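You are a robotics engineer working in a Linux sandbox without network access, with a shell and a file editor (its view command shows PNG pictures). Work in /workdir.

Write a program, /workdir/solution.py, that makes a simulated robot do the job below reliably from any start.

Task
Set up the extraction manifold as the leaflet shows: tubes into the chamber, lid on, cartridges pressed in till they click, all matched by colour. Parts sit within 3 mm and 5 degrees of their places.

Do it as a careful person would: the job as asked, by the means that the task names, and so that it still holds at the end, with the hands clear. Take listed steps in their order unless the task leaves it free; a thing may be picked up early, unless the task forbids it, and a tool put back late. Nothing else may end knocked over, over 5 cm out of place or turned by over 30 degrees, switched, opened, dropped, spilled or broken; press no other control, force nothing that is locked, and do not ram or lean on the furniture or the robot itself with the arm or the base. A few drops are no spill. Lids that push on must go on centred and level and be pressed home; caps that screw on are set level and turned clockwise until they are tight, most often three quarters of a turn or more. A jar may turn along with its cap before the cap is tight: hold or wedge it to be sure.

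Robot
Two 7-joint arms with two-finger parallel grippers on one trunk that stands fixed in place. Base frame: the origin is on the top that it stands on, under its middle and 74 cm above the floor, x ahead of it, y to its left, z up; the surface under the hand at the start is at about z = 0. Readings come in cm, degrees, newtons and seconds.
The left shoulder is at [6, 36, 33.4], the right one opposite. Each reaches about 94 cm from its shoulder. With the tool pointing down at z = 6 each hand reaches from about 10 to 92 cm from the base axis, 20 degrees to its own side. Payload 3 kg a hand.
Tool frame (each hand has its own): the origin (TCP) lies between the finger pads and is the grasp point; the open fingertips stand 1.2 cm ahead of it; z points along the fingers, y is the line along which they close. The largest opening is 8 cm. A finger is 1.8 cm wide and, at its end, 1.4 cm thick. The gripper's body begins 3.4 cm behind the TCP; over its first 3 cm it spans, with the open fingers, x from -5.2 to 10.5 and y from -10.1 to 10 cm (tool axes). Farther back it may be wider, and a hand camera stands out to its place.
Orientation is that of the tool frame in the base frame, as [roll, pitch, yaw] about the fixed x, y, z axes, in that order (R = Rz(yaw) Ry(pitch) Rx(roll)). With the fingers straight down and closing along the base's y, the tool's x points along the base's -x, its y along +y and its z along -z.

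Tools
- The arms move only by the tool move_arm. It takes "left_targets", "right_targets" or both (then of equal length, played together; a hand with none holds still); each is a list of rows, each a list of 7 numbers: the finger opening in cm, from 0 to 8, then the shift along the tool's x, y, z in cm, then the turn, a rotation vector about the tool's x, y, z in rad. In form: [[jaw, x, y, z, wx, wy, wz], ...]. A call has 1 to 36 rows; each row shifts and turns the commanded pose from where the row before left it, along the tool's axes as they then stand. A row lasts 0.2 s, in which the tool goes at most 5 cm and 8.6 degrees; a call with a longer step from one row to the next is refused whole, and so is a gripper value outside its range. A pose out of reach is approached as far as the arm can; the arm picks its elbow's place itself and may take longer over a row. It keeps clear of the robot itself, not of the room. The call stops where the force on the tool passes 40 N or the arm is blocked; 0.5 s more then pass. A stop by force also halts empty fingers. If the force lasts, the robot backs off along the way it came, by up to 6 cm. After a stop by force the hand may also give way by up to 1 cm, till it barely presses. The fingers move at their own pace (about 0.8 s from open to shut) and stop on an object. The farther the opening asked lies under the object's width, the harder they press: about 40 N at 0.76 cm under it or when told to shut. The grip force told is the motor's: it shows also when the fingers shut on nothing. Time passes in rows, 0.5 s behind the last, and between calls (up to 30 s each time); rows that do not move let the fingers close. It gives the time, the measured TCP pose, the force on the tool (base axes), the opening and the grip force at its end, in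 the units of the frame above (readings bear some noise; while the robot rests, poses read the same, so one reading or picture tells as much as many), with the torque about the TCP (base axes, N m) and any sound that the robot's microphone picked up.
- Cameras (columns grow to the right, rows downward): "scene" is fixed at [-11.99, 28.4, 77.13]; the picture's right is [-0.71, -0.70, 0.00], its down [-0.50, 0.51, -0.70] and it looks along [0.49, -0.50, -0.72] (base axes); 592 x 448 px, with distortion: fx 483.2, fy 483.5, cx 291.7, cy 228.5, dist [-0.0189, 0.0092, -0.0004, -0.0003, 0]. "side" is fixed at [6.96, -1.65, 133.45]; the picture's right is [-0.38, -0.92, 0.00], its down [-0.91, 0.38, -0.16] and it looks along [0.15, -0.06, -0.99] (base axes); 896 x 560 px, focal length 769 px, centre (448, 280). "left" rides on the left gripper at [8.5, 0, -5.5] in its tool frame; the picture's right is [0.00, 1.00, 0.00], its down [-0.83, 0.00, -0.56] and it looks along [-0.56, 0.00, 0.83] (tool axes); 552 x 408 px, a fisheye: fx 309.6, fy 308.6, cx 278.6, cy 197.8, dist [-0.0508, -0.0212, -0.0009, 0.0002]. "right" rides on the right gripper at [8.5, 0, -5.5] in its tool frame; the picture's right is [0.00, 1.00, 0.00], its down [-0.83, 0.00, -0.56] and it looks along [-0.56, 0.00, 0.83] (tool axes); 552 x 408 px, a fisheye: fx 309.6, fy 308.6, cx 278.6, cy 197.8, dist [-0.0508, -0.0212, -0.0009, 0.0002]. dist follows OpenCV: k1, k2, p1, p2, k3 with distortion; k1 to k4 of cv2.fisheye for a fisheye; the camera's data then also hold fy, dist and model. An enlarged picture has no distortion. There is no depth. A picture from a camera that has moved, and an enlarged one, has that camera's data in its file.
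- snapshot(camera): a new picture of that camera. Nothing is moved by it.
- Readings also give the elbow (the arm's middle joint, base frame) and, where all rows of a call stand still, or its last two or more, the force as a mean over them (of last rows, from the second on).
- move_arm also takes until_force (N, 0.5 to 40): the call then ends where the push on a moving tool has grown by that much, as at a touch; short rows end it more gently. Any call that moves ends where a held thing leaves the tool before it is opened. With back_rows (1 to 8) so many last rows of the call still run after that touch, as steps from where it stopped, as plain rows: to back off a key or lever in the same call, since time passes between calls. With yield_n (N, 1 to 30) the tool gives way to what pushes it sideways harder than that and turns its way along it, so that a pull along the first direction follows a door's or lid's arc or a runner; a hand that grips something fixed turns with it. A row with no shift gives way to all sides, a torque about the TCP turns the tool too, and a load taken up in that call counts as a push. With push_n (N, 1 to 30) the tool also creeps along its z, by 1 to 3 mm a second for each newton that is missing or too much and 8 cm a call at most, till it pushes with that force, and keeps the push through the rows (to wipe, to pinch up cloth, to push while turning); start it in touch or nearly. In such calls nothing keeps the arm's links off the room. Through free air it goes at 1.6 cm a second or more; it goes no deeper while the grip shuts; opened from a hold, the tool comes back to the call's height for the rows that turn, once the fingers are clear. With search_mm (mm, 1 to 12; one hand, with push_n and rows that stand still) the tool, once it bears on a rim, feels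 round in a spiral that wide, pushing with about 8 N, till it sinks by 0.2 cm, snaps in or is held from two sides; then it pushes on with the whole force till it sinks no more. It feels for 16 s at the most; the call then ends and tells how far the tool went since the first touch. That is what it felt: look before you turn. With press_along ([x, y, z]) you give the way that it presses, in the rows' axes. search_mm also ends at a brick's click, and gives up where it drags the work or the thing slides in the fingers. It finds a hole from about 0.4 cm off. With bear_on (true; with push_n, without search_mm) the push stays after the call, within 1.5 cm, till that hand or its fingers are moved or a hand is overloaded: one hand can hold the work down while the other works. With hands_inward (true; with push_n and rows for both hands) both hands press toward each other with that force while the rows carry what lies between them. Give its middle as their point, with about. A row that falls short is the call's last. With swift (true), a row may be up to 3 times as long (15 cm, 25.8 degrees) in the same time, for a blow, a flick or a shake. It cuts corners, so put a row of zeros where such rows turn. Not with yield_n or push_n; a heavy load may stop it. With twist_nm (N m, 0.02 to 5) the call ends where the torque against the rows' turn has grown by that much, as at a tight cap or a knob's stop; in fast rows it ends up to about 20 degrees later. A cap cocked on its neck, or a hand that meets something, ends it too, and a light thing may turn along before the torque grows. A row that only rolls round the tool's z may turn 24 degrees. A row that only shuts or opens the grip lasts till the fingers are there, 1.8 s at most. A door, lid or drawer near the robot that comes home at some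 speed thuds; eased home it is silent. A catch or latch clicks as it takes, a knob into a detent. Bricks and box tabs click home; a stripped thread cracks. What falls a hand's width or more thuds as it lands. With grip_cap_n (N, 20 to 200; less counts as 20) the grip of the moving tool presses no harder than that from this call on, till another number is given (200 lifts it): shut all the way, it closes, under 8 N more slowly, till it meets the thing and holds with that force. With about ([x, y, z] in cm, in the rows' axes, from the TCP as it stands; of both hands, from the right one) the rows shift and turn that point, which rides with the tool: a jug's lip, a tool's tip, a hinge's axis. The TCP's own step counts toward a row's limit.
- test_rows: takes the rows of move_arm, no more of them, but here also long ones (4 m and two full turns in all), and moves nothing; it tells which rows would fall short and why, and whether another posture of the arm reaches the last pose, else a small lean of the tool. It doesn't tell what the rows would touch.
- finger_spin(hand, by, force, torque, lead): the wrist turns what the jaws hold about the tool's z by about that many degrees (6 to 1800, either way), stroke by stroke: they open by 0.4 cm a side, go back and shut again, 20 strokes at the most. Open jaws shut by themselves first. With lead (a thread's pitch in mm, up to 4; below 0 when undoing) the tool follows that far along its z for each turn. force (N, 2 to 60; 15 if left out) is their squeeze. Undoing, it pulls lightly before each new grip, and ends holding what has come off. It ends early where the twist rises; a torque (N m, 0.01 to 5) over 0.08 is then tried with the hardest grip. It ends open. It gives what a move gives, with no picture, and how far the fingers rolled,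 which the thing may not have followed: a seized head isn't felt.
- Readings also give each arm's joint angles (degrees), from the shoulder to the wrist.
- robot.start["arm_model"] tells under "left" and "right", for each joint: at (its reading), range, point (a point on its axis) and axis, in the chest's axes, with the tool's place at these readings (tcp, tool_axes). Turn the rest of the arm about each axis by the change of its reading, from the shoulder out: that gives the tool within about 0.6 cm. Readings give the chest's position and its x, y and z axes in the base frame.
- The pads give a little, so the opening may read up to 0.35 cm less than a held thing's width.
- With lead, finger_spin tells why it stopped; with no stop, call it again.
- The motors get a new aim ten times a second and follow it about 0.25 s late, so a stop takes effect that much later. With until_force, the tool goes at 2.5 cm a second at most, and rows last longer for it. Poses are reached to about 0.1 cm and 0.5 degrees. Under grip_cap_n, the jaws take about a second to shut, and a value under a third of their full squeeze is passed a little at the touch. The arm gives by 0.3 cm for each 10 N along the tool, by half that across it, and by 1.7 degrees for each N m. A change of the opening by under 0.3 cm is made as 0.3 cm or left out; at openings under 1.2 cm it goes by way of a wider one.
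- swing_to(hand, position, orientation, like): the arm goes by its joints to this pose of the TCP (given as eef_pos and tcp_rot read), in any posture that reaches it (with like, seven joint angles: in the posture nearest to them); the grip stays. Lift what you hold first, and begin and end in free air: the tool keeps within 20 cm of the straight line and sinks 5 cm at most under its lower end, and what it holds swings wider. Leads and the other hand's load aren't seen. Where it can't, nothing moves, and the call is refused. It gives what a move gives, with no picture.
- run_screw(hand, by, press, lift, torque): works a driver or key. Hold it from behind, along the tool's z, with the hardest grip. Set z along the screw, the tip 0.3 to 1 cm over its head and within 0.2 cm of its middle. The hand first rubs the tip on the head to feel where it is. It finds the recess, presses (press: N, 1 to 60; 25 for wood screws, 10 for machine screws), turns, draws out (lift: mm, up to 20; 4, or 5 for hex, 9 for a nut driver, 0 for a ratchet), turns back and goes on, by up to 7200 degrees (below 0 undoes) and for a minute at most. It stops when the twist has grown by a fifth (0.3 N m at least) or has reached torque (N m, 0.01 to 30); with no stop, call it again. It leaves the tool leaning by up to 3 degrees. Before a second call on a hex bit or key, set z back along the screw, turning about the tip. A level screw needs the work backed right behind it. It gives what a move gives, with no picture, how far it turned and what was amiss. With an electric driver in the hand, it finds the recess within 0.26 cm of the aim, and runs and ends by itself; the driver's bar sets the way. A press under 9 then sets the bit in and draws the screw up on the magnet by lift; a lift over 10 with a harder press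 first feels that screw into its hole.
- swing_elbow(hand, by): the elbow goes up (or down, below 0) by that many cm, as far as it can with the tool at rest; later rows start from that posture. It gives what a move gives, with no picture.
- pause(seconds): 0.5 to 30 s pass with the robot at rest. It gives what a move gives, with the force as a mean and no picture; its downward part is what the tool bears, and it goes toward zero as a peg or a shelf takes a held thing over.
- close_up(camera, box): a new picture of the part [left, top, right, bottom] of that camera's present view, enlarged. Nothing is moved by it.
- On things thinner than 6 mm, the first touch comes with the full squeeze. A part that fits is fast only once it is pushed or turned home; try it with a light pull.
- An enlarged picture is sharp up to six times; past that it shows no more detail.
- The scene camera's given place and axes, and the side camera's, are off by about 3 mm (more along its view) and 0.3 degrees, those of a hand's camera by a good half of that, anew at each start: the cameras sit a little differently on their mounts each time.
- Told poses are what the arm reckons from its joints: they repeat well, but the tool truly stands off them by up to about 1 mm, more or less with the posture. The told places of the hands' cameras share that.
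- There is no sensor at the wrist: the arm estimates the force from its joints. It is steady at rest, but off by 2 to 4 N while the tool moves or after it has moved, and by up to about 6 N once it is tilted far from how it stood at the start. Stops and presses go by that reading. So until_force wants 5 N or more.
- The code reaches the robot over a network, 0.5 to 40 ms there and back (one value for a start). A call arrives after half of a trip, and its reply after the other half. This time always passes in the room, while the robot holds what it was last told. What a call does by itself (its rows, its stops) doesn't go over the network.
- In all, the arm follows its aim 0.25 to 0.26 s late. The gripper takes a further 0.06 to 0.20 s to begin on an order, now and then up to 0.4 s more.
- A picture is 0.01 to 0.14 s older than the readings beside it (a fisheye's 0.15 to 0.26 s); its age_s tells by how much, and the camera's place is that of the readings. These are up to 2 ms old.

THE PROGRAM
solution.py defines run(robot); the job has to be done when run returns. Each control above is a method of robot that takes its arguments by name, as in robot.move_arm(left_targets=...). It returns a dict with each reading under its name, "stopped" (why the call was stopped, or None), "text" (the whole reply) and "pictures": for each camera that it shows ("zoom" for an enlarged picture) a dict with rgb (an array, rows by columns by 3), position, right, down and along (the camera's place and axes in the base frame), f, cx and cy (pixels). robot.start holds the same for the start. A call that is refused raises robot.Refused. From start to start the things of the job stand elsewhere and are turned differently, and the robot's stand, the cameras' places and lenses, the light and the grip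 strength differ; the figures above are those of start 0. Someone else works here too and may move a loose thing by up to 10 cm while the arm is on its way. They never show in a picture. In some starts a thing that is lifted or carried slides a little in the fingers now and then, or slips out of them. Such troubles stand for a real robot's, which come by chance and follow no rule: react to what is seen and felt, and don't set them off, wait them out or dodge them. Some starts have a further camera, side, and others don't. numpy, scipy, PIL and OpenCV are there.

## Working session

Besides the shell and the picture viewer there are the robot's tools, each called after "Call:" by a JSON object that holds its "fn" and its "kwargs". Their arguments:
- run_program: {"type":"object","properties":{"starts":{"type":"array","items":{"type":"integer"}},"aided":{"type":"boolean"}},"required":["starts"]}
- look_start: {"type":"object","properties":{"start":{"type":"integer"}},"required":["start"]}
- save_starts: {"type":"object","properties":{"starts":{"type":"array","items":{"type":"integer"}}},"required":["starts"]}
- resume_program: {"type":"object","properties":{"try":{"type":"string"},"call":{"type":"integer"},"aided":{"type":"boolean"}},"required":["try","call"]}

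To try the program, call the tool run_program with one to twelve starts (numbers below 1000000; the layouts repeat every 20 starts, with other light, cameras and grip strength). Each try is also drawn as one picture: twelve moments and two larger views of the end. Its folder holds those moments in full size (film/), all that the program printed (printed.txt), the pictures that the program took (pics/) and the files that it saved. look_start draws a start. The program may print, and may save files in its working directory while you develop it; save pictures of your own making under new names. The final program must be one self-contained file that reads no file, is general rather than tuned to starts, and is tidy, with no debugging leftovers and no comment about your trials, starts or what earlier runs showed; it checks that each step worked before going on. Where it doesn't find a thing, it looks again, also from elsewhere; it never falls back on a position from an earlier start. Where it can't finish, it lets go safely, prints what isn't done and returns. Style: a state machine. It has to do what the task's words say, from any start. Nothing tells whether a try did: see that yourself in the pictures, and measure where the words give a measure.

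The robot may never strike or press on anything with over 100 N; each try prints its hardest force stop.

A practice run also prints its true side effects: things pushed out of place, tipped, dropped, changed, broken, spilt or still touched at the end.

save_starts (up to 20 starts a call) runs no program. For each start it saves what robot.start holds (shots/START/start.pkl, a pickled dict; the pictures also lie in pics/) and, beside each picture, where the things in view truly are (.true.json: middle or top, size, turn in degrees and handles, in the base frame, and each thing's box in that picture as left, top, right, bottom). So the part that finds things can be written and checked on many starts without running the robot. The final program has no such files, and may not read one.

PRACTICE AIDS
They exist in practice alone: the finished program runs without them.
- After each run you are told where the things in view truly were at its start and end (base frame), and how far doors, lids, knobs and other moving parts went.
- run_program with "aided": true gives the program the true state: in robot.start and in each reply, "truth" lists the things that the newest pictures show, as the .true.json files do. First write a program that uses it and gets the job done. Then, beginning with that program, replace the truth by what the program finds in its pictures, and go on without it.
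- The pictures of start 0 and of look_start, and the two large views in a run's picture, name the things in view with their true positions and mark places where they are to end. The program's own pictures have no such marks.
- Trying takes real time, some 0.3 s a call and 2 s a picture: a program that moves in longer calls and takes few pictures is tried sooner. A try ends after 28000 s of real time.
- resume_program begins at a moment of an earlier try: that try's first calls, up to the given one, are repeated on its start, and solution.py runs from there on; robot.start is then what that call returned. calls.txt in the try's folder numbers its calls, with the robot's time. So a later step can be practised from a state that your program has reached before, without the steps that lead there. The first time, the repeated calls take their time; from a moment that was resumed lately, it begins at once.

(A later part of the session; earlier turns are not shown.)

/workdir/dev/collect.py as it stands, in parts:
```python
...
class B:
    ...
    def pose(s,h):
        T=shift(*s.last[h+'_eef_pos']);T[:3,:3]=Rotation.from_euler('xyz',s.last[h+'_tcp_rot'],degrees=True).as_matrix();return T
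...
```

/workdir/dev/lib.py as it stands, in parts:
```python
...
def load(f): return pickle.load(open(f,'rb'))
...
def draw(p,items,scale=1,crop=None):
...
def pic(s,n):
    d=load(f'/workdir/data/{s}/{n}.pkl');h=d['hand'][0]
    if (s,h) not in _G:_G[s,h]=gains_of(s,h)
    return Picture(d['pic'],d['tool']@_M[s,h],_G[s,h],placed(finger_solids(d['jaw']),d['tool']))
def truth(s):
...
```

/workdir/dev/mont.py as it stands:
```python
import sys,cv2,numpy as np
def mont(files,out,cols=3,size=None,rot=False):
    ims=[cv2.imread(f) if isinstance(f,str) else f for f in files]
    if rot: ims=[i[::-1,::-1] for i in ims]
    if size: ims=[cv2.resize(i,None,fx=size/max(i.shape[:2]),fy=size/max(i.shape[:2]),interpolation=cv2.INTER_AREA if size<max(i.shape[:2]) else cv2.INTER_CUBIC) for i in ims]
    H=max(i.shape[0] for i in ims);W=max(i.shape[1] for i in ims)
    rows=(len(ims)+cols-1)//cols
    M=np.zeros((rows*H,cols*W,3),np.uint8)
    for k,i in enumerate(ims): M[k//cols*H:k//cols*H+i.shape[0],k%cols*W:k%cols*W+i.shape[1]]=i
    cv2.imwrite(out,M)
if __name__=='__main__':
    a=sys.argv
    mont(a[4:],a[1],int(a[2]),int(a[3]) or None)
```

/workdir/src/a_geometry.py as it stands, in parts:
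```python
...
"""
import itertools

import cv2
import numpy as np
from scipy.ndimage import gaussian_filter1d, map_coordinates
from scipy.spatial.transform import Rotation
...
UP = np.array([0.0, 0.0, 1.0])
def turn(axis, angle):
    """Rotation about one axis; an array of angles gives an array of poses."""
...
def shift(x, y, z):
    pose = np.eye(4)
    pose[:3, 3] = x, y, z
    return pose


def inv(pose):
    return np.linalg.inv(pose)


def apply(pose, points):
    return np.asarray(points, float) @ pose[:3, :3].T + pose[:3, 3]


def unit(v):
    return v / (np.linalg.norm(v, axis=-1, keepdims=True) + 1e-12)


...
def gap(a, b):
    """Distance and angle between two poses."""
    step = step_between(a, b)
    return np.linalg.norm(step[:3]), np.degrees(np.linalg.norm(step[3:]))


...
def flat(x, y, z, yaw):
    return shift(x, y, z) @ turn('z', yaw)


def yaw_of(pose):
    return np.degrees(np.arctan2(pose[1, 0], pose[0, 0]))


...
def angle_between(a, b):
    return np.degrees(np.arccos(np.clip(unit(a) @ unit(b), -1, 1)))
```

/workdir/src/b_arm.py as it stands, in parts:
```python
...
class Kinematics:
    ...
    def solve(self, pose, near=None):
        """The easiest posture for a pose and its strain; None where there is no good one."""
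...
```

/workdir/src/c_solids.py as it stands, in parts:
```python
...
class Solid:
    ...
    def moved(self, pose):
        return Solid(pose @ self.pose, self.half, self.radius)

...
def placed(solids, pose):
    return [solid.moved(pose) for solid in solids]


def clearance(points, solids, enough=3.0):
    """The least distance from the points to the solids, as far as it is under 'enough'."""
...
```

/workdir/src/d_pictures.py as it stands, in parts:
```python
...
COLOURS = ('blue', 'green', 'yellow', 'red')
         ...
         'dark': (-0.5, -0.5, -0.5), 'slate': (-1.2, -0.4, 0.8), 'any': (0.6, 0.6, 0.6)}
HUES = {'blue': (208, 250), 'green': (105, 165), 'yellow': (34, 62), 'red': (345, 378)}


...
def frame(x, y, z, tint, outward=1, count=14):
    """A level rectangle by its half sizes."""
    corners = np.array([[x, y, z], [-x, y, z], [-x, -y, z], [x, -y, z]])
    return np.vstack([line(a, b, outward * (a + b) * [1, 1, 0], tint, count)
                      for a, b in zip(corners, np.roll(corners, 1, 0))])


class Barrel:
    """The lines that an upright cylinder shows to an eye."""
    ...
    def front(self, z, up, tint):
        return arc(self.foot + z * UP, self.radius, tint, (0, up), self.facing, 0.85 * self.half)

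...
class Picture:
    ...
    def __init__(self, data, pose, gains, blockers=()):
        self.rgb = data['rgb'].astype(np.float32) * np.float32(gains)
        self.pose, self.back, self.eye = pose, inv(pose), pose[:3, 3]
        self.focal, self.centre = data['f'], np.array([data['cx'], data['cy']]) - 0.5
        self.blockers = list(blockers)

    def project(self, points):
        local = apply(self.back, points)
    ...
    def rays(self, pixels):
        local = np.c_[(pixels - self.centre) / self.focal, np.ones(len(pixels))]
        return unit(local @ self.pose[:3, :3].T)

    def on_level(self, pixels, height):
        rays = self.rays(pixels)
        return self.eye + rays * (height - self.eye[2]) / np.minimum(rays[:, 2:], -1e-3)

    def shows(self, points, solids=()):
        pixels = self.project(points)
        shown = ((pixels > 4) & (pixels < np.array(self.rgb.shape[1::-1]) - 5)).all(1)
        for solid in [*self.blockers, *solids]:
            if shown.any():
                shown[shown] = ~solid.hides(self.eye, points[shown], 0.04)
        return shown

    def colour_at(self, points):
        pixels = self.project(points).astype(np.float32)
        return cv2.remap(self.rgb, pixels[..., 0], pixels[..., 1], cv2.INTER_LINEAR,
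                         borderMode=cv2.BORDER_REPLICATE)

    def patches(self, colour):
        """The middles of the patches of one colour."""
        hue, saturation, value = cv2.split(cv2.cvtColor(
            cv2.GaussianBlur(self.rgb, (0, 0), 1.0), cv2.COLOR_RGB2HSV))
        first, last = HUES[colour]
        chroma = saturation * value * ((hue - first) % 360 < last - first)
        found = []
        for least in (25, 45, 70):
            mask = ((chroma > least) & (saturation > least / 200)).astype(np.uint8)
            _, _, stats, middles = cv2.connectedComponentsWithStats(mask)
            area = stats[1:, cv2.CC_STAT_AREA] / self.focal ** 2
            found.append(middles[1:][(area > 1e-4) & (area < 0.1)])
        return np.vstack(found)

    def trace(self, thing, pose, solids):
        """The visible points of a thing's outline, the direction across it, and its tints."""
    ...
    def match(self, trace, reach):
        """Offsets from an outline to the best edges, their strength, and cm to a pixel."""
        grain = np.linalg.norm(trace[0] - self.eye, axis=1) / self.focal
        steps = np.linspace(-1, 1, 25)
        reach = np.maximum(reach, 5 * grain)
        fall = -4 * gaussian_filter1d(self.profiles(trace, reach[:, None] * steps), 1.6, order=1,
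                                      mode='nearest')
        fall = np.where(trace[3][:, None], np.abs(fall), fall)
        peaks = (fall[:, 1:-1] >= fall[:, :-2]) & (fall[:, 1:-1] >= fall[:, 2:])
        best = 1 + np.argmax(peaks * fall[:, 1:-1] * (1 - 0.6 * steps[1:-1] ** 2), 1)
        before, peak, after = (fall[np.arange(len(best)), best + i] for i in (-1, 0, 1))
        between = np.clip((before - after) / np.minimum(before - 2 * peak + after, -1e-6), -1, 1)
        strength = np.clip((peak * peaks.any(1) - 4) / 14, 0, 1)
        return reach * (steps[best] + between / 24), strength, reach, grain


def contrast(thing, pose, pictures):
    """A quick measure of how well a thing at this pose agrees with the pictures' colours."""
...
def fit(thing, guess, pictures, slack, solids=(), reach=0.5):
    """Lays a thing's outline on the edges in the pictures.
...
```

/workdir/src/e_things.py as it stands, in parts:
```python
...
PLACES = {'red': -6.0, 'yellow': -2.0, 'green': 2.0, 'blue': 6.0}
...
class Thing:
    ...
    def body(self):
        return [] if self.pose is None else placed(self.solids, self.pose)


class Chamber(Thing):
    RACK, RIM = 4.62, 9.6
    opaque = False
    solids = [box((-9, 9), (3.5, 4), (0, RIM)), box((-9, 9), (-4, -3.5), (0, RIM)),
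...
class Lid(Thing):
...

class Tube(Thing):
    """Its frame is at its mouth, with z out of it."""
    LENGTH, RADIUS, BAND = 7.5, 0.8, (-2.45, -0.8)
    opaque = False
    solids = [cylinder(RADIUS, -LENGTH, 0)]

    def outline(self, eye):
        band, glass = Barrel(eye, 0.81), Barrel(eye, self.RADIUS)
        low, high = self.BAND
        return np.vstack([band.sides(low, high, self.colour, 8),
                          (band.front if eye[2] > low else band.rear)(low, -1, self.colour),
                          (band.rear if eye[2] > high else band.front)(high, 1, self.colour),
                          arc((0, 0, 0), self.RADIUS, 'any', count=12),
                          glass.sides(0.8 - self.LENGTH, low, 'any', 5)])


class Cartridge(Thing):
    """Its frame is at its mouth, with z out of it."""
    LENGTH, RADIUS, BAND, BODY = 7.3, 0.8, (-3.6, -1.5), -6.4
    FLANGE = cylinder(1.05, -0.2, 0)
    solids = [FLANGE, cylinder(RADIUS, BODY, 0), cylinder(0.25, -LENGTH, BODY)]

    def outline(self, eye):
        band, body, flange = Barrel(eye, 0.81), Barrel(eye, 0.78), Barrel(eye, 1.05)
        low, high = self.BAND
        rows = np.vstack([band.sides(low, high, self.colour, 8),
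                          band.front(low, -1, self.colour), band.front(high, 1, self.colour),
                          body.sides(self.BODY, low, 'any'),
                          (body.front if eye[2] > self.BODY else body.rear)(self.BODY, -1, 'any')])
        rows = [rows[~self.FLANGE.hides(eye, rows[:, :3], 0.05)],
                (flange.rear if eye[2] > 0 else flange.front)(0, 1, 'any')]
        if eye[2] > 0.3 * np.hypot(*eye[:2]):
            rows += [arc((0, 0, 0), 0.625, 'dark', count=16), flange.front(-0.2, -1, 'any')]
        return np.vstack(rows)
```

```bash
cd /workdir && python - <<'E'
import re
s=open('src/d_pictures.py').read()
s=s.replace("""        self.blockers = list(blockers)
""","""        self.blockers = list(blockers)
        self.patches = functools.cache(self.find_patches)
""").replace("def patches(self, colour):","def find_patches(self, colour):")
open('src/d_pictures.py','w').write(s)
s=open('src/a_geometry.py').read()
s=s.replace("import itertools\n","import functools\nimport itertools\n").replace("gaussian_filter1d, map_coordinates","gaussian_filter1d")
open('src/a_geometry.py','w').write(s)
E
cat > src/f_search.py <<'E'


# --------------------------------------------------------------------------- finding things

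def spots(pictures, colour, height, solids):
    """Where the patches of a colour would be if they lay at this height."""
    found = []
    for picture in pictures:
        points = picture.on_level(picture.patches(colour), height)
        for point in points[picture.shows(points, solids)]:
            on_bench = 5 < point[0] < 60 and abs(point[1]) < 65
            if on_bench and all(np.linalg.norm(point - other) > 0.4 for other in found):
                found.append(point)
    return found


def row_guesses(pictures, foot, height, solids):
    """Poses for a thing at height 'foot' that bears the four colours in a row."""
    found = {colour: spots(pictures, colour, foot + height, solids) for colour in COLOURS}
    for a, b in itertools.combinations(COLOURS, 2):
        for p, q in itertools.product(found[a], found[b]):
            axis = (p - q) / (PLACES[a] - PLACES[b])
            if abs(np.linalg.norm(p - q) - (PLACES[a] - PLACES[b])) < 0.6:
                x, y, _ = (p + q - unit(axis) * (PLACES[a] + PLACES[b])) / 2
                yield flat(x, y, foot, np.degrees(np.arctan2(axis[1], axis[0])))


def rod_guesses(pictures, rod, solids):
    """Poses for a tube or cartridge that stands in its holder or lies."""
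    band = np.mean(rod.BAND)
    for point in spots(pictures, rod.colour, 8.3 + band, solids):
        yield shift(*point[:2], 8.3)
    for height in (1.0, 1.9):
        for point in spots(pictures, rod.colour, height, solids):
            for yaw in range(0, 360, 30):
                yield flat(*point, yaw) @ turn('y', 90) @ shift(0, 0, -band)


def best_fit(thing, guesses, pictures, solids, tries=8):
    """Fits the most promising guesses; gives the best pose with its share and points."""
    tried, best = [], (None, 0.0, 0.0)
    for guess in sorted(guesses, key=lambda pose: -contrast(thing, pose, pictures)):
        if len(tried) < tries and all(
                d > 0.7 or a > 10 for d, a in (gap(guess, other) for other in tried)):
            tried.append(guess)
            result = fit(thing, guess, pictures, thing.slack(guess), solids)
            if result[1] * result[2] > best[1] * best[2]:
                best = result
    return best
E
python - <<'E'
s=open('/workdir/src/e_things.py').read()
s=s.replace('''        return [] if self.pose is None else placed(self.solids, self.pose)
''','''        return [] if self.pose is None else placed(self.solids, self.pose)

    def slack(self, pose):
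        """How far a guess of its pose may be off, along and about its own axes."""
        return 0.5, 0.5, 0.03, 0.1, 0.1, 5
''')
s=s.replace('''class Tube(Thing):
    """Its frame is at its mouth, with z out of it."""
''','''class Rod(Thing):
    """A tube or a cartridge. Its frame is at its mouth, with z out of it."""

    def slack(self, pose):
        return (0.5, 0.5, 0.1, 2, 2, 1) if pose[2, 2] > 0.9 else (0.7, 0.7, 0.7, 15, 8, 1)


class Tube(Rod):
''').replace('''class Cartridge(Thing):
    """Its frame is at its mouth, with z out of it."""
''','''class Cartridge(Rod):
''')
open('/workdir/src/e_things.py','w').write(s)
E
cat > dev/t_survey.py <<'E'
import sys;sys.path.insert(0,'/workdir/dev')
from lib import *
import time
def leaf(T):
    L=T['manifold leaflet'][0]
    return [box((0,10),(-21,21),(-2,30.5)).moved(flat(*L['centre'][:2],0,L['yaw']+90)@shift(-9.9,0,0)@turn('y',30))]
def one(s):
    t0=time.time();T=truth(s);o=[];R={}
    P=[pic(s,f'z{h}{k}') for h in'rl' for k in range(3)];S=leaf(T)
    c=Chamber('chamber');G=list(row_guesses(P,0,c.RACK,S));c.pose,q,n=best_fit(c,G,P,S,4);t=T['manifold chamber'][0]
    e=lambda a,b:(a-b+180)%360-180
    o.append(f"{s} ch {len(G)} {q:.2f} {n:.0f} {(apply(c.pose,[1.75,0,4.8])-t['centre']).round(1)} {e(yaw_of(c.pose),t['yaw']):.1f}");R['chamber']=c.pose
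    l=Lid('lid');G=[g for z in(0,.8) for g in row_guesses(P,z,3.3,S)];l.pose,q,n=best_fit(l,G,P,S,4);t=T['manifold lid'][0]
    o.append(f"lid {len(G)} {q:.2f} {n:.0f} {(apply(l.pose,[0,0,1.8])-t['centre']).round(1)} {e(yaw_of(l.pose),t['yaw']):.1f}");R['lid']=l.pose
    for K,name in((Tube,'collection tube'),(Cartridge,'extraction cartridge')):
        o.append('\n    ')
        for col in COLOURS:
            r=K(name,col);G=list(rod_guesses(P,r,S));r.pose,q,n=best_fit(r,G,P,S);R[K.__name__,col]=r.pose
            m=apply(r.pose,[0,0,-r.LENGTH/2]);t=min(T[name],key=lambda t:np.linalg.norm(m-t['centre']))
            o.append(f"{col[0]} {len(G)} {q:.2f} {n:.0f} d{np.linalg.norm(m-t['centre']):.2f} t{angle_between(r.pose[:3,2],UP):.0f}/{t['tilt']} |")
    print(*o,round(time.time()-t0,1),flush=True);return R
if __name__=='__main__':
    from multiprocessing import Pool
    S=[int(a) for a in sys.argv[1:]] or range(20)
    pickle.dump(dict(zip(S,Pool(2).map(one,S,1))),open('/tmp/survey.pkl','wb'))
E
export OMP_NUM_THREADS=1 OPENBLAS_NUM_THREADS=1; python dev/t_survey.py
```

```text
1 ch 309 0.71 884 [ 0.  -0.1 -0.1] -0.4 lid 601 0.73 388 [ 0.1 -0.1 -0. ] 0.2 
     b 1457 0.54 82 d0.08 t1/0 | g 527 0.27 80 d40.59 t96/0 | y 672 0.26 80 d22.64 t102/0 | r 609 0.39 84 d54.47 t105/0 | 
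     b 1453 0.63 223 d0.18 t2/0 | g 528 0.61 202 d0.17 t2/0 | y 672 0.64 206 d0.18 t1/0 | r 606 0.58 171 d0.15 t1/0 | 46.6
0 ch 344 0.71 727 [0. 0. 0.] -0.0 lid 631 0.88 332 [-0.   0.1 -0. ] 0.1 
     b 1902 0.53 154 d0.17 t1/0 | g 774 0.53 126 d0.05 t1/0 | y 544 0.57 156 d0.13 t1/0 | r 553 0.54 135 d0.09 t1/0 | 
     b 1902 0.76 210 d0.11 t1/0 | g 773 0.73 166 d0.09 t1/0 | y 537 0.80 140 d0.04 t2/0 | r 552 0.42 154 d40.90 t1/0 | 49.7
2 ch 330 0.69 935 [-0.1  0.1 -0. ] 0.1 lid 689 0.90 387 [ 0.1  0.1 -0. ] 0.4 
     b 1460 0.70 205 d35.79 t91/0 | g 625 0.59 91 d0.12 t0/0 | y 874 0.59 140 d0.07 t0/0 | r 496 0.74 131 d54.11 t90/0 | 
     b 1455 0.78 307 d0.18 t99/97 | g 626 0.73 240 d0.05 t1/0 | y 874 0.69 193 d0.08 t1/0 | r 493 0.81 168 d0.14 t93/91 | 47.4
3 ch 540 0.70 883 [-0.   0.1  0. ] -0.4 lid 1080 0.91 454 [ 0.   0.1 -0. ] 0.0 
     b 2272 0.77 228 d31.95 t85/0 | g 663 0.30 88 d18.16 t85/0 | y 894 0.61 142 d0.08 t2/0 | r 580 0.69 122 d54.02 t86/0 | 
     b 2270 0.87 300 d0.10 t91/88 | g 660 0.72 240 d0.11 t1/0 | y 893 0.72 241 d0.09 t0/0 | r 578 0.82 169 d0.13 t88/86 | 61.5
4 ch 257 0.74 900 [ 0.   0.1 -0. ] 0.2 lid 491 0.88 359 [-0.   0.2 -0. ] 0.4 
     b 1014 0.29 100 d19.15 t85/0 | g 476 0.62 110 d0.17 t0/0 | y 855 0.61 108 d50.64 t93/0 | r 608 0.68 120 d52.85 t82/0 | 
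     b 1012 0.32 142 d22.67 t85/0 | g 476 0.66 187 d0.13 t0/0 | y 856 0.74 173 d0.21 t100/99 | r 604 0.79 158 d0.19 t91/90 | 40.4
5 ch 319 0.69 872 [-0.1  0.1  0.1] 0.1 lid 709 0.86 506 [-0.   0.1  0. ] 0.4 
     b 1793 0.48 85 d0.14 t1/0 | g 539 0.26 76 d15.77 t87/0 | y 762 0.61 140 d0.12 t0/0 | r 573 0.65 116 d51.43 t80/0 | 
     b 1790 0.70 264 d0.08 t1/0 | g 538 0.67 228 d0.13 t1/0 | y 761 0.78 246 d0.06 t0/0 | r 567 0.76 201 d0.17 t81/80 | 49.8
6 ch 345 0.64 818 [-0.   0.  -0.1] 0.4 lid 623 0.80 368 [-0.  0. -0.] 0.1 
     b 1080 0.28 82 d16.01 t88/0 | g 615 0.52 122 d41.10 t89/0 | y 924 0.77 136 d47.15 t82/0 | r 594 0.59 104 d54.37 t97/0 | 
     b 1080 0.39 124 d42.96 t1/0 | g 616 0.75 206 d0.18 t75/74 | y 924 0.74 172 d0.11 t84/80 | r 592 0.73 189 d0.17 t81/80 | 44.3
7 ch 388 0.66 911 [ 0.   0.1 -0.1] -0.1 lid 743 0.74 337 [-0.   0.  -0.1] -0.1 
     b 2204 0.28 99 d21.23 t79/0 | g 512 0.65 99 d0.14 t1/0 | y 1025 0.61 108 d50.88 t99/0 | r 533 0.38 90 d44.17 t92/0 | 
     b 2204 0.44 124 d43.60 t2/0 | g 511 0.66 227 d0.15 t1/0 | y 1023 0.76 157 d0.43 t93/87 | r 529 0.73 194 d0.20 t0/0 | 56.0
8 ch 289 0.72 946 [-0.1  0.1  0. ] 0.2 lid 576 0.83 426 [-0.  0. -0.] 0.6 
     b 1709 0.48 112 d0.08 t0/0 | g 650 0.50 88 d0.19 t1/0 | y 701 0.52 124 d0.16 t0/0 | r 682 0.55 98 d0.15 t1/0 | 
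     b 1706 0.71 240 d0.12 t1/0 | g 650 0.69 220 d0.12 t1/0 | y 701 0.77 250 d0.06 t1/0 | r 678 0.65 182 d0.09 t0/0 | 47.9
10 ch 174 0.71 906 [-0.  0. -0.] -0.4 lid 359 0.87 367 [-0.1 -0.1 -0. ] 0.1 
     b 1577 0.53 125 d0.14 t1/0 | g 389 0.75 133 d46.48 t89/0 | y 567 0.56 133 d0.08 t1/0 | r 361 0.64 113 d0.09 t0/0 | 
     b 1577 0.43 141 d45.22 t2/0 | g 390 0.75 154 d0.12 t96/92 | y 562 0.79 194 d0.09 t1/0 | r 356 0.42 128 d48.11 t2/0 | 38.6
9 ch 387 0.64 819 [ 0.   0.1 -0. ] 0.1 lid 754 0.79 341 [ 0.1  0.  -0. ] 0.4 
     b 1992 0.38 82 d35.62 t88/0 | g 530 0.59 139 d34.08 t92/0 | y 928 0.53 134 d0.08 t1/0 | r 545 0.48 113 d0.09 t0/0 | 
     b 1990 0.65 226 d0.09 t1/0 | g 529 0.70 194 d0.15 t89/86 | y 924 0.69 193 d0.06 t2/0 | r 542 0.43 135 d40.17 t3/0 | 55.6
11 ch 288 0.66 798 [ 0.  -0.1  0.1] 0.1 lid 541 0.71 236 [0.1 0.  0. ] -0.7 
     b 2253 0.60 161 d0.24 t1/0 | g 539 0.56 132 d0.20 t1/0 | y 836 0.63 185 d0.24 t2/0 | r 394 0.61 147 d0.18 t1/0 | 
     b 2254 0.70 167 d0.17 t1/0 | g 537 0.58 109 d0.15 t2/0 | y 835 0.65 100 d0.21 t3/0 | r 390 0.55 81 d0.07 t2/0 | 53.6
12 ch 265 0.68 901 [-0.1  0.1  0. ] -0.3 lid 690 0.82 383 [-0.   0.1  0. ] 0.5 
     b 1441 0.51 101 d0.09 t0/0 | g 636 0.58 90 d0.13 t1/0 | y 699 0.63 149 d0.14 t1/0 | r 634 0.71 125 d56.68 t86/0 | 
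     b 1441 0.69 222 d0.05 t1/0 | g 637 0.61 197 d0.05 t0/0 | y 699 0.65 181 d0.04 t1/0 | r 631 0.74 152 d0.13 t93/88 | 48.1
13 ch 286 0.56 712 [-0.  -0.1 -0.1] 0.4 lid 572 0.74 386 [-0.  -0.1 -0. ] -0.0 
     b 1166 0.29 86 d19.22 t89/0 | g 514 0.26 75 d16.70 t82/0 | y 783 0.41 96 d48.00 t1/0 | r 504 0.29 87 d14.71 t87/0 | 
     b 1168 0.64 220 d0.12 t1/0 | g 515 0.61 204 d0.17 t1/0 | y 784 0.68 233 d0.18 t1/0 | r 505 0.62 176 d0.17 t2/0 | 40.5
14 ch 424 0.67 879 [ 0.   0.1 -0.1] -0.3 lid 588 0.80 376 [-0.  -0.1 -0. ] -0.1 
     b 1753 0.26 86 d20.40 t93/0 | g 503 0.53 91 d0.10 t1/0 | y 852 0.30 106 d23.40 t74/0 | r 606 0.40 97 d41.22 t90/0 | 
     b 1748 0.40 124 d41.95 t3/0 | g 503 0.43 106 d49.72 t3/0 | y 850 0.70 197 d0.14 t1/0 | r 604 0.64 176 d0.17 t1/0 | 49.5
16 ch 230 0.72 947 [-0.1 -0.   0. ] 0.2 lid 412 0.91 374 [-0.1  0.  -0. ] -0.6 
     b 1181 0.67 149 d43.10 t82/0 | g 490 0.43 76 d47.19 t0/0 | y 787 0.30 108 d17.81 t100/0 | r 423 0.29 101 d20.18 t90/0 | 
     b 1180 0.77 231 d0.08 t88/90 | g 487 0.75 199 d0.10 t1/0 | y 784 0.42 154 d42.70 t2/90 | r 419 0.67 104 d0.14 t2/0 | 39.2
15 ch 311 0.67 796 [-0.1  0.   0. ] 0.3 lid 624 0.79 460 [-0.  0. -0.] -0.3 
     b 2638 0.49 81 d0.22 t1/0 | g 728 0.27 80 d20.96 t93/0 | y 660 0.71 170 d47.30 t89/0 | r 557 0.45 121 d10.01 t87/0 | 
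     b 2638 0.67 269 d0.09 t1/0 | g 726 0.64 233 d0.06 t1/0 | y 660 0.77 219 d0.15 t92/88 | r 555 0.76 180 d0.16 t81/80 | 59.3
17 ch 353 0.71 943 [ 0.   0.1 -0. ] 0.1 lid 712 0.88 386 [-0.   0.1 -0. ] 0.1 
     b 1608 0.30 90 d20.88 t89/0 | g 548 0.53 94 d0.17 t1/0 | y 788 0.52 124 d0.10 t1/0 | r 795 0.64 114 d53.45 t84/0 | 
     b 1607 0.38 127 d41.09 t3/0 | g 549 0.60 184 d0.02 t1/0 | y 786 0.70 195 d0.06 t1/0 | r 792 0.74 154 d0.10 t108/99 | 52.0
18 ch 304 0.73 923 [ 0.1 -0.1 -0. ] 0.4 lid 653 0.89 402 [ 0.1 -0.1 -0. ] -0.3 
     b 2372 0.66 181 d38.50 t89/0 | g 506 0.74 174 d41.47 t86/0 | y 627 0.58 137 d0.09 t1/0 | r 557 0.72 128 d59.38 t92/0 | 
     b 2371 0.78 267 d0.12 t92/90 | g 506 0.83 229 d0.11 t88/86 | y 624 0.75 210 d0.11 t1/0 | r 555 0.78 180 d0.12 t88/88 | 53.8
19 ch 410 0.63 804 [-0.1 -0.1  0. ] 0.4 lid 760 0.82 420 [-0.1 -0.1  0. ] -0.4 
     b 1834 0.64 189 d34.07 t91/0 | g 778 0.33 79 d43.44 t2/0 | y 812 0.53 94 d0.09 t1/0 | r 609 0.34 99 d22.10 t81/0 | 
     b 1832 0.73 250 d0.24 t91/88 | g 777 0.69 229 d0.12 t1/0 | y 811 0.72 244 d0.18 t1/0 | r 606 0.73 150 d0.32 t86/86 | 55.9
```

```bash
cd /workdir && export OMP_NUM_THREADS=1 OPENBLAS_NUM_THREADS=1; python - <<'E'
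import sys;sys.path.insert(0,'/workdir/dev')
from lib import *
R=load('/tmp/survey.pkl');D={}
for s in range(20):
    T=truth(s);P=[pic(s,n) for n in('zr0','zr1','zr2','zl0','zl1','zl2','t0','t1','t2')]
    for p in P:
        def add(k,X):
            X=np.atleast_2d(X);X=X[p.shows(X)]
            if len(X):D.setdefault(k,[]).append(np.median(p.colour_at(X[None])[0],0))
        for c,x in PLACES.items():
            add(('port',c),apply(R[s]['lid'],arc((x,0,3.6),.55,c)[:,:3]))
            if np.linalg.norm(p.eye[:2]-R[s]['chamber'][:2,3])<15:add(('ring',c),apply(R[s]['chamber'],arc((x,0,4.62),1.25,c)[:,:3]))
            for K,nm in((Cartridge,'extraction cartridge'),(Tube,'collection tube')):
                r=R[s][K.__name__,c];m=apply(r,[0,0,-K.LENGTH/2])
                if min(np.linalg.norm(m-t['centre']) for t in T[nm])<.5:
                    e=apply(inv(r),p.eye)
                    if e[2]<2.2*np.hypot(*e[:2]):add((K.__name__,c),apply(r,Barrel(e,.8).front(K.BAND[0]+.5,1,c)[:,:3]))
        t=T['cartridge holder'][0];add(('tray',''),apply(flat(*t['centre'][:2],0,t['yaw']),frame(9.6,6.8,.8,'any')[:,:3]))
for k in sorted(D):
    a=np.array(D[k],np.float32);h=cv2.cvtColor(a[None],cv2.COLOR_RGB2HSV)[0];H=h[:,0]
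    if k[1]=='red':H=(H+180)%360-180
    pc=lambda v:np.percentile(v,[1,10,50,90,99]).round(2)
    print(k,len(a),np.median(a,0).round(),'H',pc(H).round(),'S',pc(h[:,1]),'C',pc(h[:,1]*h[:,2]).round())
E
```

```text
('Cartridge', 'blue') 85 [ 50.  96. 154.] H [209. 211. 214. 218. 219.] S [0.38 0.5  0.65 0.81 0.88] C [ 56.  67.  95. 119. 130.]
('Cartridge', 'green') 108 [ 44. 105.  59.] H [ 90. 127. 134. 141. 149.] S [0.04 0.33 0.54 0.73 0.82] C [ 5. 32. 55. 79. 91.]
('Cartridge', 'red') 96 [175.  79.  68.] H [ 1.  4.  6.  9. 52.] S [0.02 0.11 0.63 0.76 0.84] C [  3.  21. 107. 132. 148.]
('Cartridge', 'yellow') 104 [152. 125.  48.] H [31. 38. 45. 47. 62.] S [0.04 0.32 0.69 0.92 0.97] C [  4.  54. 106. 134. 146.]
('Tube', 'blue') 21 [ 40.  75. 126.] H [210. 211. 214. 219. 223.] S [0.43 0.47 0.7  0.81 0.86] C [ 45.  59.  92. 102. 116.]
('Tube', 'green') 20 [ 37. 101.  55.] H [112. 120. 133. 139. 140.] S [0.25 0.44 0.64 0.74 0.75] C [27. 44. 64. 75. 89.]
('Tube', 'red') 12 [144.  47.  38.] H [4. 4. 5. 7. 9.] S [0.4  0.43 0.74 0.81 0.82] C [ 48.  51. 107. 122. 138.]
('Tube', 'yellow') 33 [161. 129.  43.] H [40. 42. 44. 46. 48.] S [0.47 0.61 0.75 0.83 0.9 ] C [ 83.  91. 125. 135. 145.]
('port', 'blue') 123 [106. 132. 178.] H [213. 215. 218. 222. 224.] S [0.2  0.27 0.41 0.61 0.76] C [ 35.  48.  73. 103. 120.]
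('port', 'green') 126 [101. 153. 108.] H [113. 119. 125. 130. 134.] S [0.12 0.18 0.32 0.5  0.62] C [20. 29. 49. 69. 81.]
('port', 'red') 139 [178.  72.  61.] H [4. 5. 6. 7. 8.] S [0.27 0.38 0.65 0.8  0.87] C [ 52.  73. 112. 131. 140.]
('port', 'yellow') 134 [192. 162.  98.] H [34. 37. 40. 42. 44.] S [0.18 0.24 0.47 0.62 0.71] C [ 34.  50.  88. 117. 135.]
('ring', 'blue') 41 [ 73. 110. 163.] H [211. 213. 217. 221. 226.] S [0.2  0.31 0.55 0.78 0.87] C [ 36.  52.  89. 114. 135.]
('ring', 'green') 39 [ 81. 140.  88.] H [118. 120. 127. 135. 141.] S [0.16 0.21 0.42 0.61 0.82] C [27. 33. 57. 77. 99.]
('ring', 'red') 38 [178.  79.  69.] H [3. 4. 5. 7. 8.] S [0.23 0.29 0.6  0.78 0.88] C [ 45.  59. 102. 134. 138.]
('ring', 'yellow') 38 [192. 161.  98.] H [35. 36. 40. 43. 45.] S [0.2  0.24 0.46 0.68 0.83] C [ 40.  48.  87. 126. 156.]
('tray', '') 154 [ 94. 108. 120.] H [172. 202. 208. 214. 255.] S [0.05 0.15 0.21 0.29 0.36] C [ 6. 18. 26. 33. 38.]
```

```bash
cd /workdir && python - <<'E'
s=open('src/d_pictures.py').read()
s=s.replace("""HUES = {'blue': (208, 250), 'green': (105, 165), 'yellow': (34, 62), 'red': (345, 378)}
""","""HUES = {'blue': (206, 240), 'green': (108, 155), 'yellow': (30, 58), 'red': (350, 378)}
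FAINTEST = {'blue': 40, 'green': 22, 'yellow': 34, 'red': 38}
""")
s=s.replace("""        for least in (25, 45, 70):
            mask = ((chroma > least) & (saturation > least / 200)).astype(np.uint8)
""","""        for least in FAINTEST[colour] * np.array([1, 1.6, 2.3]):
            mask = (chroma > least).astype(np.uint8)
""")
open('src/d_pictures.py','w').write(s)
E
cat > src/f_search.py <<'E'


# --------------------------------------------------------------------------- finding things

def spots(pictures, colour, height, solids):
    """Places at this height where the pictures agree on a patch of the colour."""
    points = np.vstack([p.on_level(p.patches(colour), height) for p in pictures])
    points = points[(np.abs(points[:, :2] - [32, 0]) < [28, 65]).all(1)]
    views, votes = np.zeros((2, len(points)))
    for picture in pictures:
        shown = picture.shows(points, solids)
        misses = np.cross((points - picture.eye)[:, None], picture.rays(picture.patches(colour)))
        views += shown
        votes += shown * np.maximum(0, 1 - (misses ** 2).sum(-1).min(1, initial=9) / 1.2)
    found = []
    for i in np.argsort(-votes):
        agreed = votes[i] > (0.5 if views[i] < 3 else 1.4)
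        if agreed and all(np.linalg.norm(points[i] - other) > 0.6 for other in found):
            found.append(points[i])
    return found


def row_guesses(pictures, foot, height, solids):
    """Poses for a thing at height 'foot' that bears the four colours in a row."""
    found = {colour: spots(pictures, colour, foot + height, solids) for colour in COLOURS}
    for a, b in itertools.combinations(COLOURS, 2):
        for p, q in itertools.product(found[a], found[b]):
            axis = unit(p - q)
            if abs(np.linalg.norm(p - q) - (PLACES[a] - PLACES[b])) < 0.7:
                x, y, _ = (p + q - axis * (PLACES[a] + PLACES[b])) / 2
                yield flat(x, y, foot, np.degrees(np.arctan2(axis[1], axis[0])))


def rod_guesses(pictures, rod, solids, taken):
    """Poses for a tube or cartridge that stands in its holder or lies, clear of 'taken'."""
    band = np.mean(rod.BAND)
    for height in (8.3 + band, 1.0, 1.9):
        for point in spots(pictures, rod.colour, height, solids):
            if clearance(point, taken) < 0.3:
                continue
            if height > 3:
                yield shift(*point[:2], 8.3)
                continue
            lying = [flat(*point, yaw) @ turn('y', 90) @ shift(0, 0, -band)
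                     for yaw in range(0, 180, 20)]
            pose = max(lying, key=lambda pose: contrast(rod, pose, pictures))
            yield pose
            yield pose @ shift(0, 0, band) @ turn('x', 180) @ shift(0, 0, -band)


def best_fit(thing, guesses, pictures, solids, tries=8):
    """Fits the most promising guesses; gives the best pose with its share and points."""
    tried, best = [], (None, 0.0, 0.0)
    for guess in sorted(guesses, key=lambda pose: -contrast(thing, pose, pictures)):
        if len(tried) < tries and all(
                d > 1.2 or a > 15 for d, a in (gap(guess, other) for other in tried)):
            tried.append(guess)
            result = fit(thing, guess, pictures, thing.slack(guess), solids)
            if result[1] ** 2 * result[2] > best[1] ** 2 * best[2]:
                best = result
    return best
E
python - <<'E'
s=open('/workdir/dev/t_survey.py').read()
s=s.replace("for K,name in((Tube,'collection tube'),(Cartridge,'extraction cartridge')):","taken=[box((-9.4,9.4),(-4.4,4.4),(0,9.6)).moved(c.pose)]+l.body()[1:];C={}\n    for K,name in((Cartridge,'extraction cartridge'),(Tube,'collection tube')):")
s=s.replace("rod_guesses(P,r,S)","rod_guesses(P,r,S,taken+C.get(col,[]))").replace("R[K.__name__,col]=r.pose","R[K.__name__,col]=r.pose\n            if r.pose is None:o.append('NONE |');continue\n            C[col]=r.body()")
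s=s.replace("""o.append(f"{col[0]} {len(G)} {q:.2f} {n:.0f} d{np.linalg.norm(m-t['centre']):.2f} t{angle_between(r.pose[:3,2],UP):.0f}/{t['tilt']} |")""","""d=np.linalg.norm(m-t['centre']);o.append(f"{col[0]} {len(G)} {q:.2f} {n:.0f} {'' if d<.3 else 'BAD%.1f'%d}|")""").replace("o.append('\\n    ')","o.append('//')")
s=s.replace("""{(apply(c.pose,[1.75,0,4.8])-t['centre']).round(1)} {e(yaw_of(c.pose),t['yaw']):.1f}""","""{np.linalg.norm(apply(c.pose,[1.75,0,4.8])-t['centre']):.1f}""").replace("""{(apply(l.pose,[0,0,1.8])-t['centre']).round(1)} {e(yaw_of(l.pose),t['yaw']):.1f}""","""{np.linalg.norm(apply(l.pose,[0,0,1.8])-t['centre']):.1f}""")
open('/workdir/dev/t_survey.py','w').write(s)
E
export OMP_NUM_THREADS=1 OPENBLAS_NUM_THREADS=1; python dev/t_survey.py
```

```text
1 ch 89 0.71 884 0.1 lid 186 0.73 388 0.1 // b 18 0.63 224 | g 14 0.61 202 | y 12 0.64 206 | r 15 0.58 171 | // b 12 0.54 83 | g 11 0.48 57 | y 4 0.53 94 | r 7 0.47 58 | 7.5
0 ch 106 0.71 727 0.0 lid 197 0.88 332 0.1 // b 15 0.76 210 | g 17 0.74 167 | y 23 0.80 140 | r 16 0.76 100 | // b 13 0.54 155 | g 18 0.53 127 | y 14 0.57 155 | r 14 0.54 136 | 8.4
2 ch 90 0.69 935 0.1 lid 232 0.89 387 0.1 // b 24 0.77 300 | g 35 0.73 240 | y 30 0.69 193 | r 18 0.81 168 | // b 15 0.56 116 | g 30 0.59 91 | y 23 0.59 140 | r 11 0.61 108 | 10.4
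3 ch 161 0.70 883 0.1 lid 240 0.91 454 0.1 // b 32 0.87 299 | g 31 0.71 239 | y 30 0.72 241 | r 14 0.81 167 | // b 27 0.77 228 BAD32.0| g 28 0.63 79 | y 21 0.61 143 | r 5 0.67 103 | 10.9
4 ch 86 0.74 900 0.1 lid 201 0.88 359 0.2 // b 10 0.71 237 | g 11 0.66 187 | y 44 0.74 171 | r 14 0.79 157 | // b 7 0.55 129 | g 8 0.62 110 | y 28 0.65 156 | r 9 0.61 129 | 8.4
5 ch 95 0.69 870 0.1 lid 168 0.86 506 0.1 // b 15 0.69 262 | g 20 0.67 228 | y 19 0.78 244 | r 20 0.76 201 | // b 12 0.48 86 | g 16 0.51 65 | y 14 0.60 139 | r 11 0.59 97 | 8.2
6 ch 61 0.64 818 0.1 lid 195 0.80 368 0.1 // b 15 0.69 222 | g 30 0.75 206 | y 40 0.55 129 BAD2.3| r 15 0.73 189 | // b 13 0.48 108 | g 21 0.62 95 | y 23 0.54 121 | r 4 0.58 103 | 9.4
7 ch 93 0.66 911 0.2 lid 200 0.74 337 0.1 // b 14 0.67 228 | g 18 0.66 227 | y 35 0.77 157 | r 9 0.72 193 | // b 8 0.59 106 | g 19 0.65 99 | y 25 0.72 170 | r 9 0.68 120 | 8.6
9 ch 101 0.64 819 0.1 lid 178 0.79 341 0.1 // b 7 0.65 225 | g 19 0.70 193 | y 52 0.69 193 | r 7 0.65 154 | // b 6 0.45 107 | g 7 0.48 113 | y 44 0.53 133 | r 4 0.47 111 | 8.2
8 ch 76 0.72 946 0.1 lid 211 0.83 426 0.0 // b 14 0.71 239 | g 32 0.69 219 | y 14 0.77 247 | r 14 0.65 182 | // b 10 0.47 110 | g 25 0.50 88 | y 7 0.53 125 | r 12 0.55 98 | 9.0
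10 ch 78 0.71 906 0.1 lid 95 0.87 367 0.1 // b 9 0.67 213 | g 18 0.73 151 | y 11 0.79 196 | r 6 0.61 106 | // b 5 0.53 124 | g 7 0.57 101 | y 6 0.57 134 | r 4 0.63 112 | 5.7
11 ch 97 0.66 798 0.1 lid 199 0.71 236 0.1 // b 20 0.70 165 | g 22 0.58 109 | y 58 0.65 100 | r 12 0.60 74 BAD8.1| // b 16 0.60 161 | g 22 0.56 131 | y 56 0.63 185 | r 7 0.61 147 | 10.1
12 ch 127 0.68 901 0.1 lid 172 0.82 383 0.1 // b 14 0.69 221 | g 31 0.61 197 | y 29 0.65 181 | r 19 0.73 151 | // b 11 0.51 101 | g 26 0.58 90 | y 22 0.63 150 | r 14 0.56 99 | 9.4
13 ch 108 0.56 712 0.1 lid 204 0.74 385 0.1 // b 9 0.63 220 | g 24 0.61 204 | y 25 0.68 233 | r 8 0.62 176 | // b 6 0.46 82 | g 21 0.36 49 BAD6.3| y 18 0.52 98 | r 3 0.51 77 | 7.8
14 ch 113 0.67 879 0.1 lid 220 0.80 376 0.1 // b 21 0.67 231 | g 28 0.67 229 | y 34 0.70 197 | r 9 0.64 176 | // b 19 0.49 102 | g 26 0.53 91 | y 28 0.62 146 | r 4 0.55 98 | 9.5
15 ch 69 0.67 796 0.1 lid 144 0.79 460 0.1 // b 61 0.67 270 | g 43 0.64 232 | y 34 0.77 219 | r 24 0.75 179 | // b 56 0.48 79 | g 36 0.53 62 | y 23 0.60 106 | r 15 0.45 123 BAD10.1| 11.6
16 ch 117 0.72 946 0.1 lid 214 0.91 374 0.1 // b 20 0.77 230 | g 12 0.76 200 | y 40 0.69 140 | r 12 0.62 100 | // b 8 0.63 148 | g 11 0.63 111 | y 33 0.70 164 | r 12 0.67 128 | 9.6
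17 ch 74 0.71 942 0.1 lid 200 0.89 386 0.1 // b 7 0.72 231 | g 12 0.61 185 | y 17 0.70 195 | r 18 0.72 149 | // b 6 0.48 113 | g 7 0.53 94 | y 10 0.53 125 | r 7 0.62 111 | 7.3
18 ch 70 0.73 923 0.1 lid 152 0.89 402 0.1 // b 20 0.78 266 | g 27 0.83 229 | y 23 0.75 210 | r 13 0.78 180 | // b 8 0.66 117 | g 19 0.64 93 | y 19 0.58 136 | r 7 0.72 127 BAD59.5| 8.1
19 ch 86 0.63 804 0.1 lid 250 0.82 421 0.1 // b 22 0.72 249 | g 38 0.68 228 | y 38 0.72 244 | r 18 0.73 150 BAD0.3| // b 11 0.64 188 BAD34.1| g 34 0.47 58 | y 30 0.52 94 | r 9 0.57 82 | 10.9
```

```bash
cd /workdir && cat > dev/shape.py <<'E'
from lib import *
def shape_fit(inst,key,fixed=(),prior=.1):
    """inst: list of (thing,pose,pictures,slack,solids); key(points_local,across_local)->list of {param:coef}"""
    names={};blocks=[]
    for thing,pose,P,slack,S in inst:
        F=[]
        for p in P:
            t=p.trace(thing,pose,S)
            if len(t[0]):F.append(np.column_stack([*t[:2],*p.match(t,.12)]))
        F=np.vstack(F);X=apply(inv(pose),F[:,:3]);A=F[:,3:6]@pose[:3,:3]
        K=[key(x,a) for x,a in zip(X,A)]
        for k in K:
            for n in k:
                if n not in fixed:names.setdefault(n,len(names))
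        blocks.append((np.c_[A,np.cross(X,A)],K,F[:,6],F[:,7],F[:,9],slack))
    th=np.zeros(len(names));steps=[np.zeros(6) for b in blocks];Bs=[]
    for J,K,o,st,g,sl in blocks:
        B=np.zeros((len(K),len(names)))
        for i,k in enumerate(K):
            for n,v in k.items():
                if n in names:B[i,names[n]]=v
        Bs.append(B)
    for it in range(12):
        H=np.eye(len(names))/prior**2;b=np.zeros(len(names));keep=[];R=[]
        for (J,K,o,st,g,sl),B,s in zip(blocks,Bs,steps):
            r=o-B@th-J@s;sc=(g*1.0+.01)*(2 if it<4 else 1);w=st/(1+(r/sc)**2)**2/sc**2
            Hp=np.linalg.inv(J.T*w@J+np.diag(1/np.r_[sl[:3],np.radians(sl[3:])]**2));C=J.T*w@B
            H+=B.T*w@B-C.T@Hp@C;b+=B.T*w@o-C.T@Hp@(J.T*w@o);keep.append((Hp,C,J.T*w@o));R.append(np.c_[r/sc,st])
        th=np.linalg.solve(H,b);steps=[Hp@(v-C@th) for Hp,C,v in keep]
    R=np.vstack(R);B=np.vstack(Bs)
    for n in sorted(names,key=str):
        m=B[:,names[n]]!=0;print(n,'%.3f'%th[names[n]],'n',m.sum(),'hit %.2f'%np.mean(R[m,1]*(np.abs(R[m,0])<1)),'str %.2f'%R[m,1].mean())
def rodkey(levels):
    def key(x,a):
        r=round(float(np.hypot(*x[:2])),3);z=round(float(x[2]),3);k={('r',r):a[:2]@x[:2]/r}
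        if any(abs(z-l)<2e-3 for l in levels):k['z',z,r]=a[2]
        return k
    return key
E
cat > /tmp/s.py <<'E'
import sys;sys.path.insert(0,'/workdir/dev')
from shape import *
R=load('/tmp/survey.pkl');I=[];L=[];ims=[];Z=[]
for s in range(20):
    P=[pic(s,n) for n in('t0','t1','t2','zr0')];T=truth(s)['extraction cartridge']
    C={c:Cartridge('c',c) for c in COLOURS}
    for c in COLOURS:C[c].pose=R[s]['Cartridge',c]
    for c,r in C.items():
        if min(np.linalg.norm(apply(r.pose,[0,0,-3.65])-t['centre']) for t in T)>.5:continue
        S=[b for k in C if k!=c for b in C[k].body()]
        pose,q,n=fit(r,r.pose,P,(.5,.5,.5,5,5,1),S,.3);I.append((r,pose,P,(.5,.5,.5,5,5,1),S))
        if pose[2,2]>.9:Z.append([pose[2,3],angle_between(pose[:3,2],UP)])
        if s in(4,6):ims+=[draw(p,[(r,pose)],3,300) for p in P[:3]]
    l=Lid('l');pose,q,n=fit(l,R[s]['lid'],P,(.5,.5,.01,.1,.1,5),reach=.3);L.append((l,pose,P,(.5,.5,.01,.1,.1,5),()))
print(np.percentile(Z,[5,50,95],axis=0))
shape_fit(I,rodkey((0,-.2,*Cartridge.BAND,Cartridge.BODY)),[('z',0,1.05)])
def lk(x,a):
    if abs(x[2]-Lid.PLATE)<1e-3:return {'pz':a[2],**({'px':a[0]*np.sign(x[0])} if abs(x[0])>8.99 else {'py':a[1]*np.sign(x[1])})}
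    c=min(PLACES.values(),key=lambda v:abs(v-x[0]));k=rodkey((Lid.BAR,Lid.PORT))(x-[c,0,0],a);k['pitch']=a[0]*c/4;return k
shape_fit(L,lk)
mont(ims,'/tmp/m.png',6)
E
export OMP_NUM_THREADS=1 OPENBLAS_NUM_THREADS=1; python /tmp/s.py
```

```text
[[8.254 0.105]
 [8.312 0.386]
 [8.396 0.863]]
('r', 0.625) -0.005 n 3834 hit 0.91 str 1.00
('r', 0.78) 0.016 n 6046 hit 0.71 str 0.99
('r', 0.81) -0.018 n 10347 hit 0.82 str 0.89
('r', 1.05) 0.009 n 5740 hit 0.73 str 0.97
('z', -0.2, 1.05) 0.222 n 2362 hit 0.71 str 0.99
('z', -1.5, 0.81) 0.109 n 2928 hit 0.85 str 0.90
('z', -3.6, 0.81) 0.256 n 2867 hit 0.91 str 0.98
('z', -6.4, 0.78) 0.086 n 2670 hit 0.61 str 0.99
('z', 0.0, 0.625) 0.065 n 3834 hit 0.91 str 1.00
('r', 0.7) -0.029 n 8659 hit 0.92 str 1.00
('z', 2.6, 0.7) 0.035 n 3199 hit 0.90 str 1.00
('z', 3.6, 0.7) -0.037 n 3540 hit 0.95 str 1.00
pitch -0.003 n 8659 hit 0.92 str 1.00
px 0.062 n 960 hit 0.93 str 1.00
py 0.015 n 960 hit 0.81 str 0.99
pz -0.168 n 1920 hit 0.87 str 0.99
```

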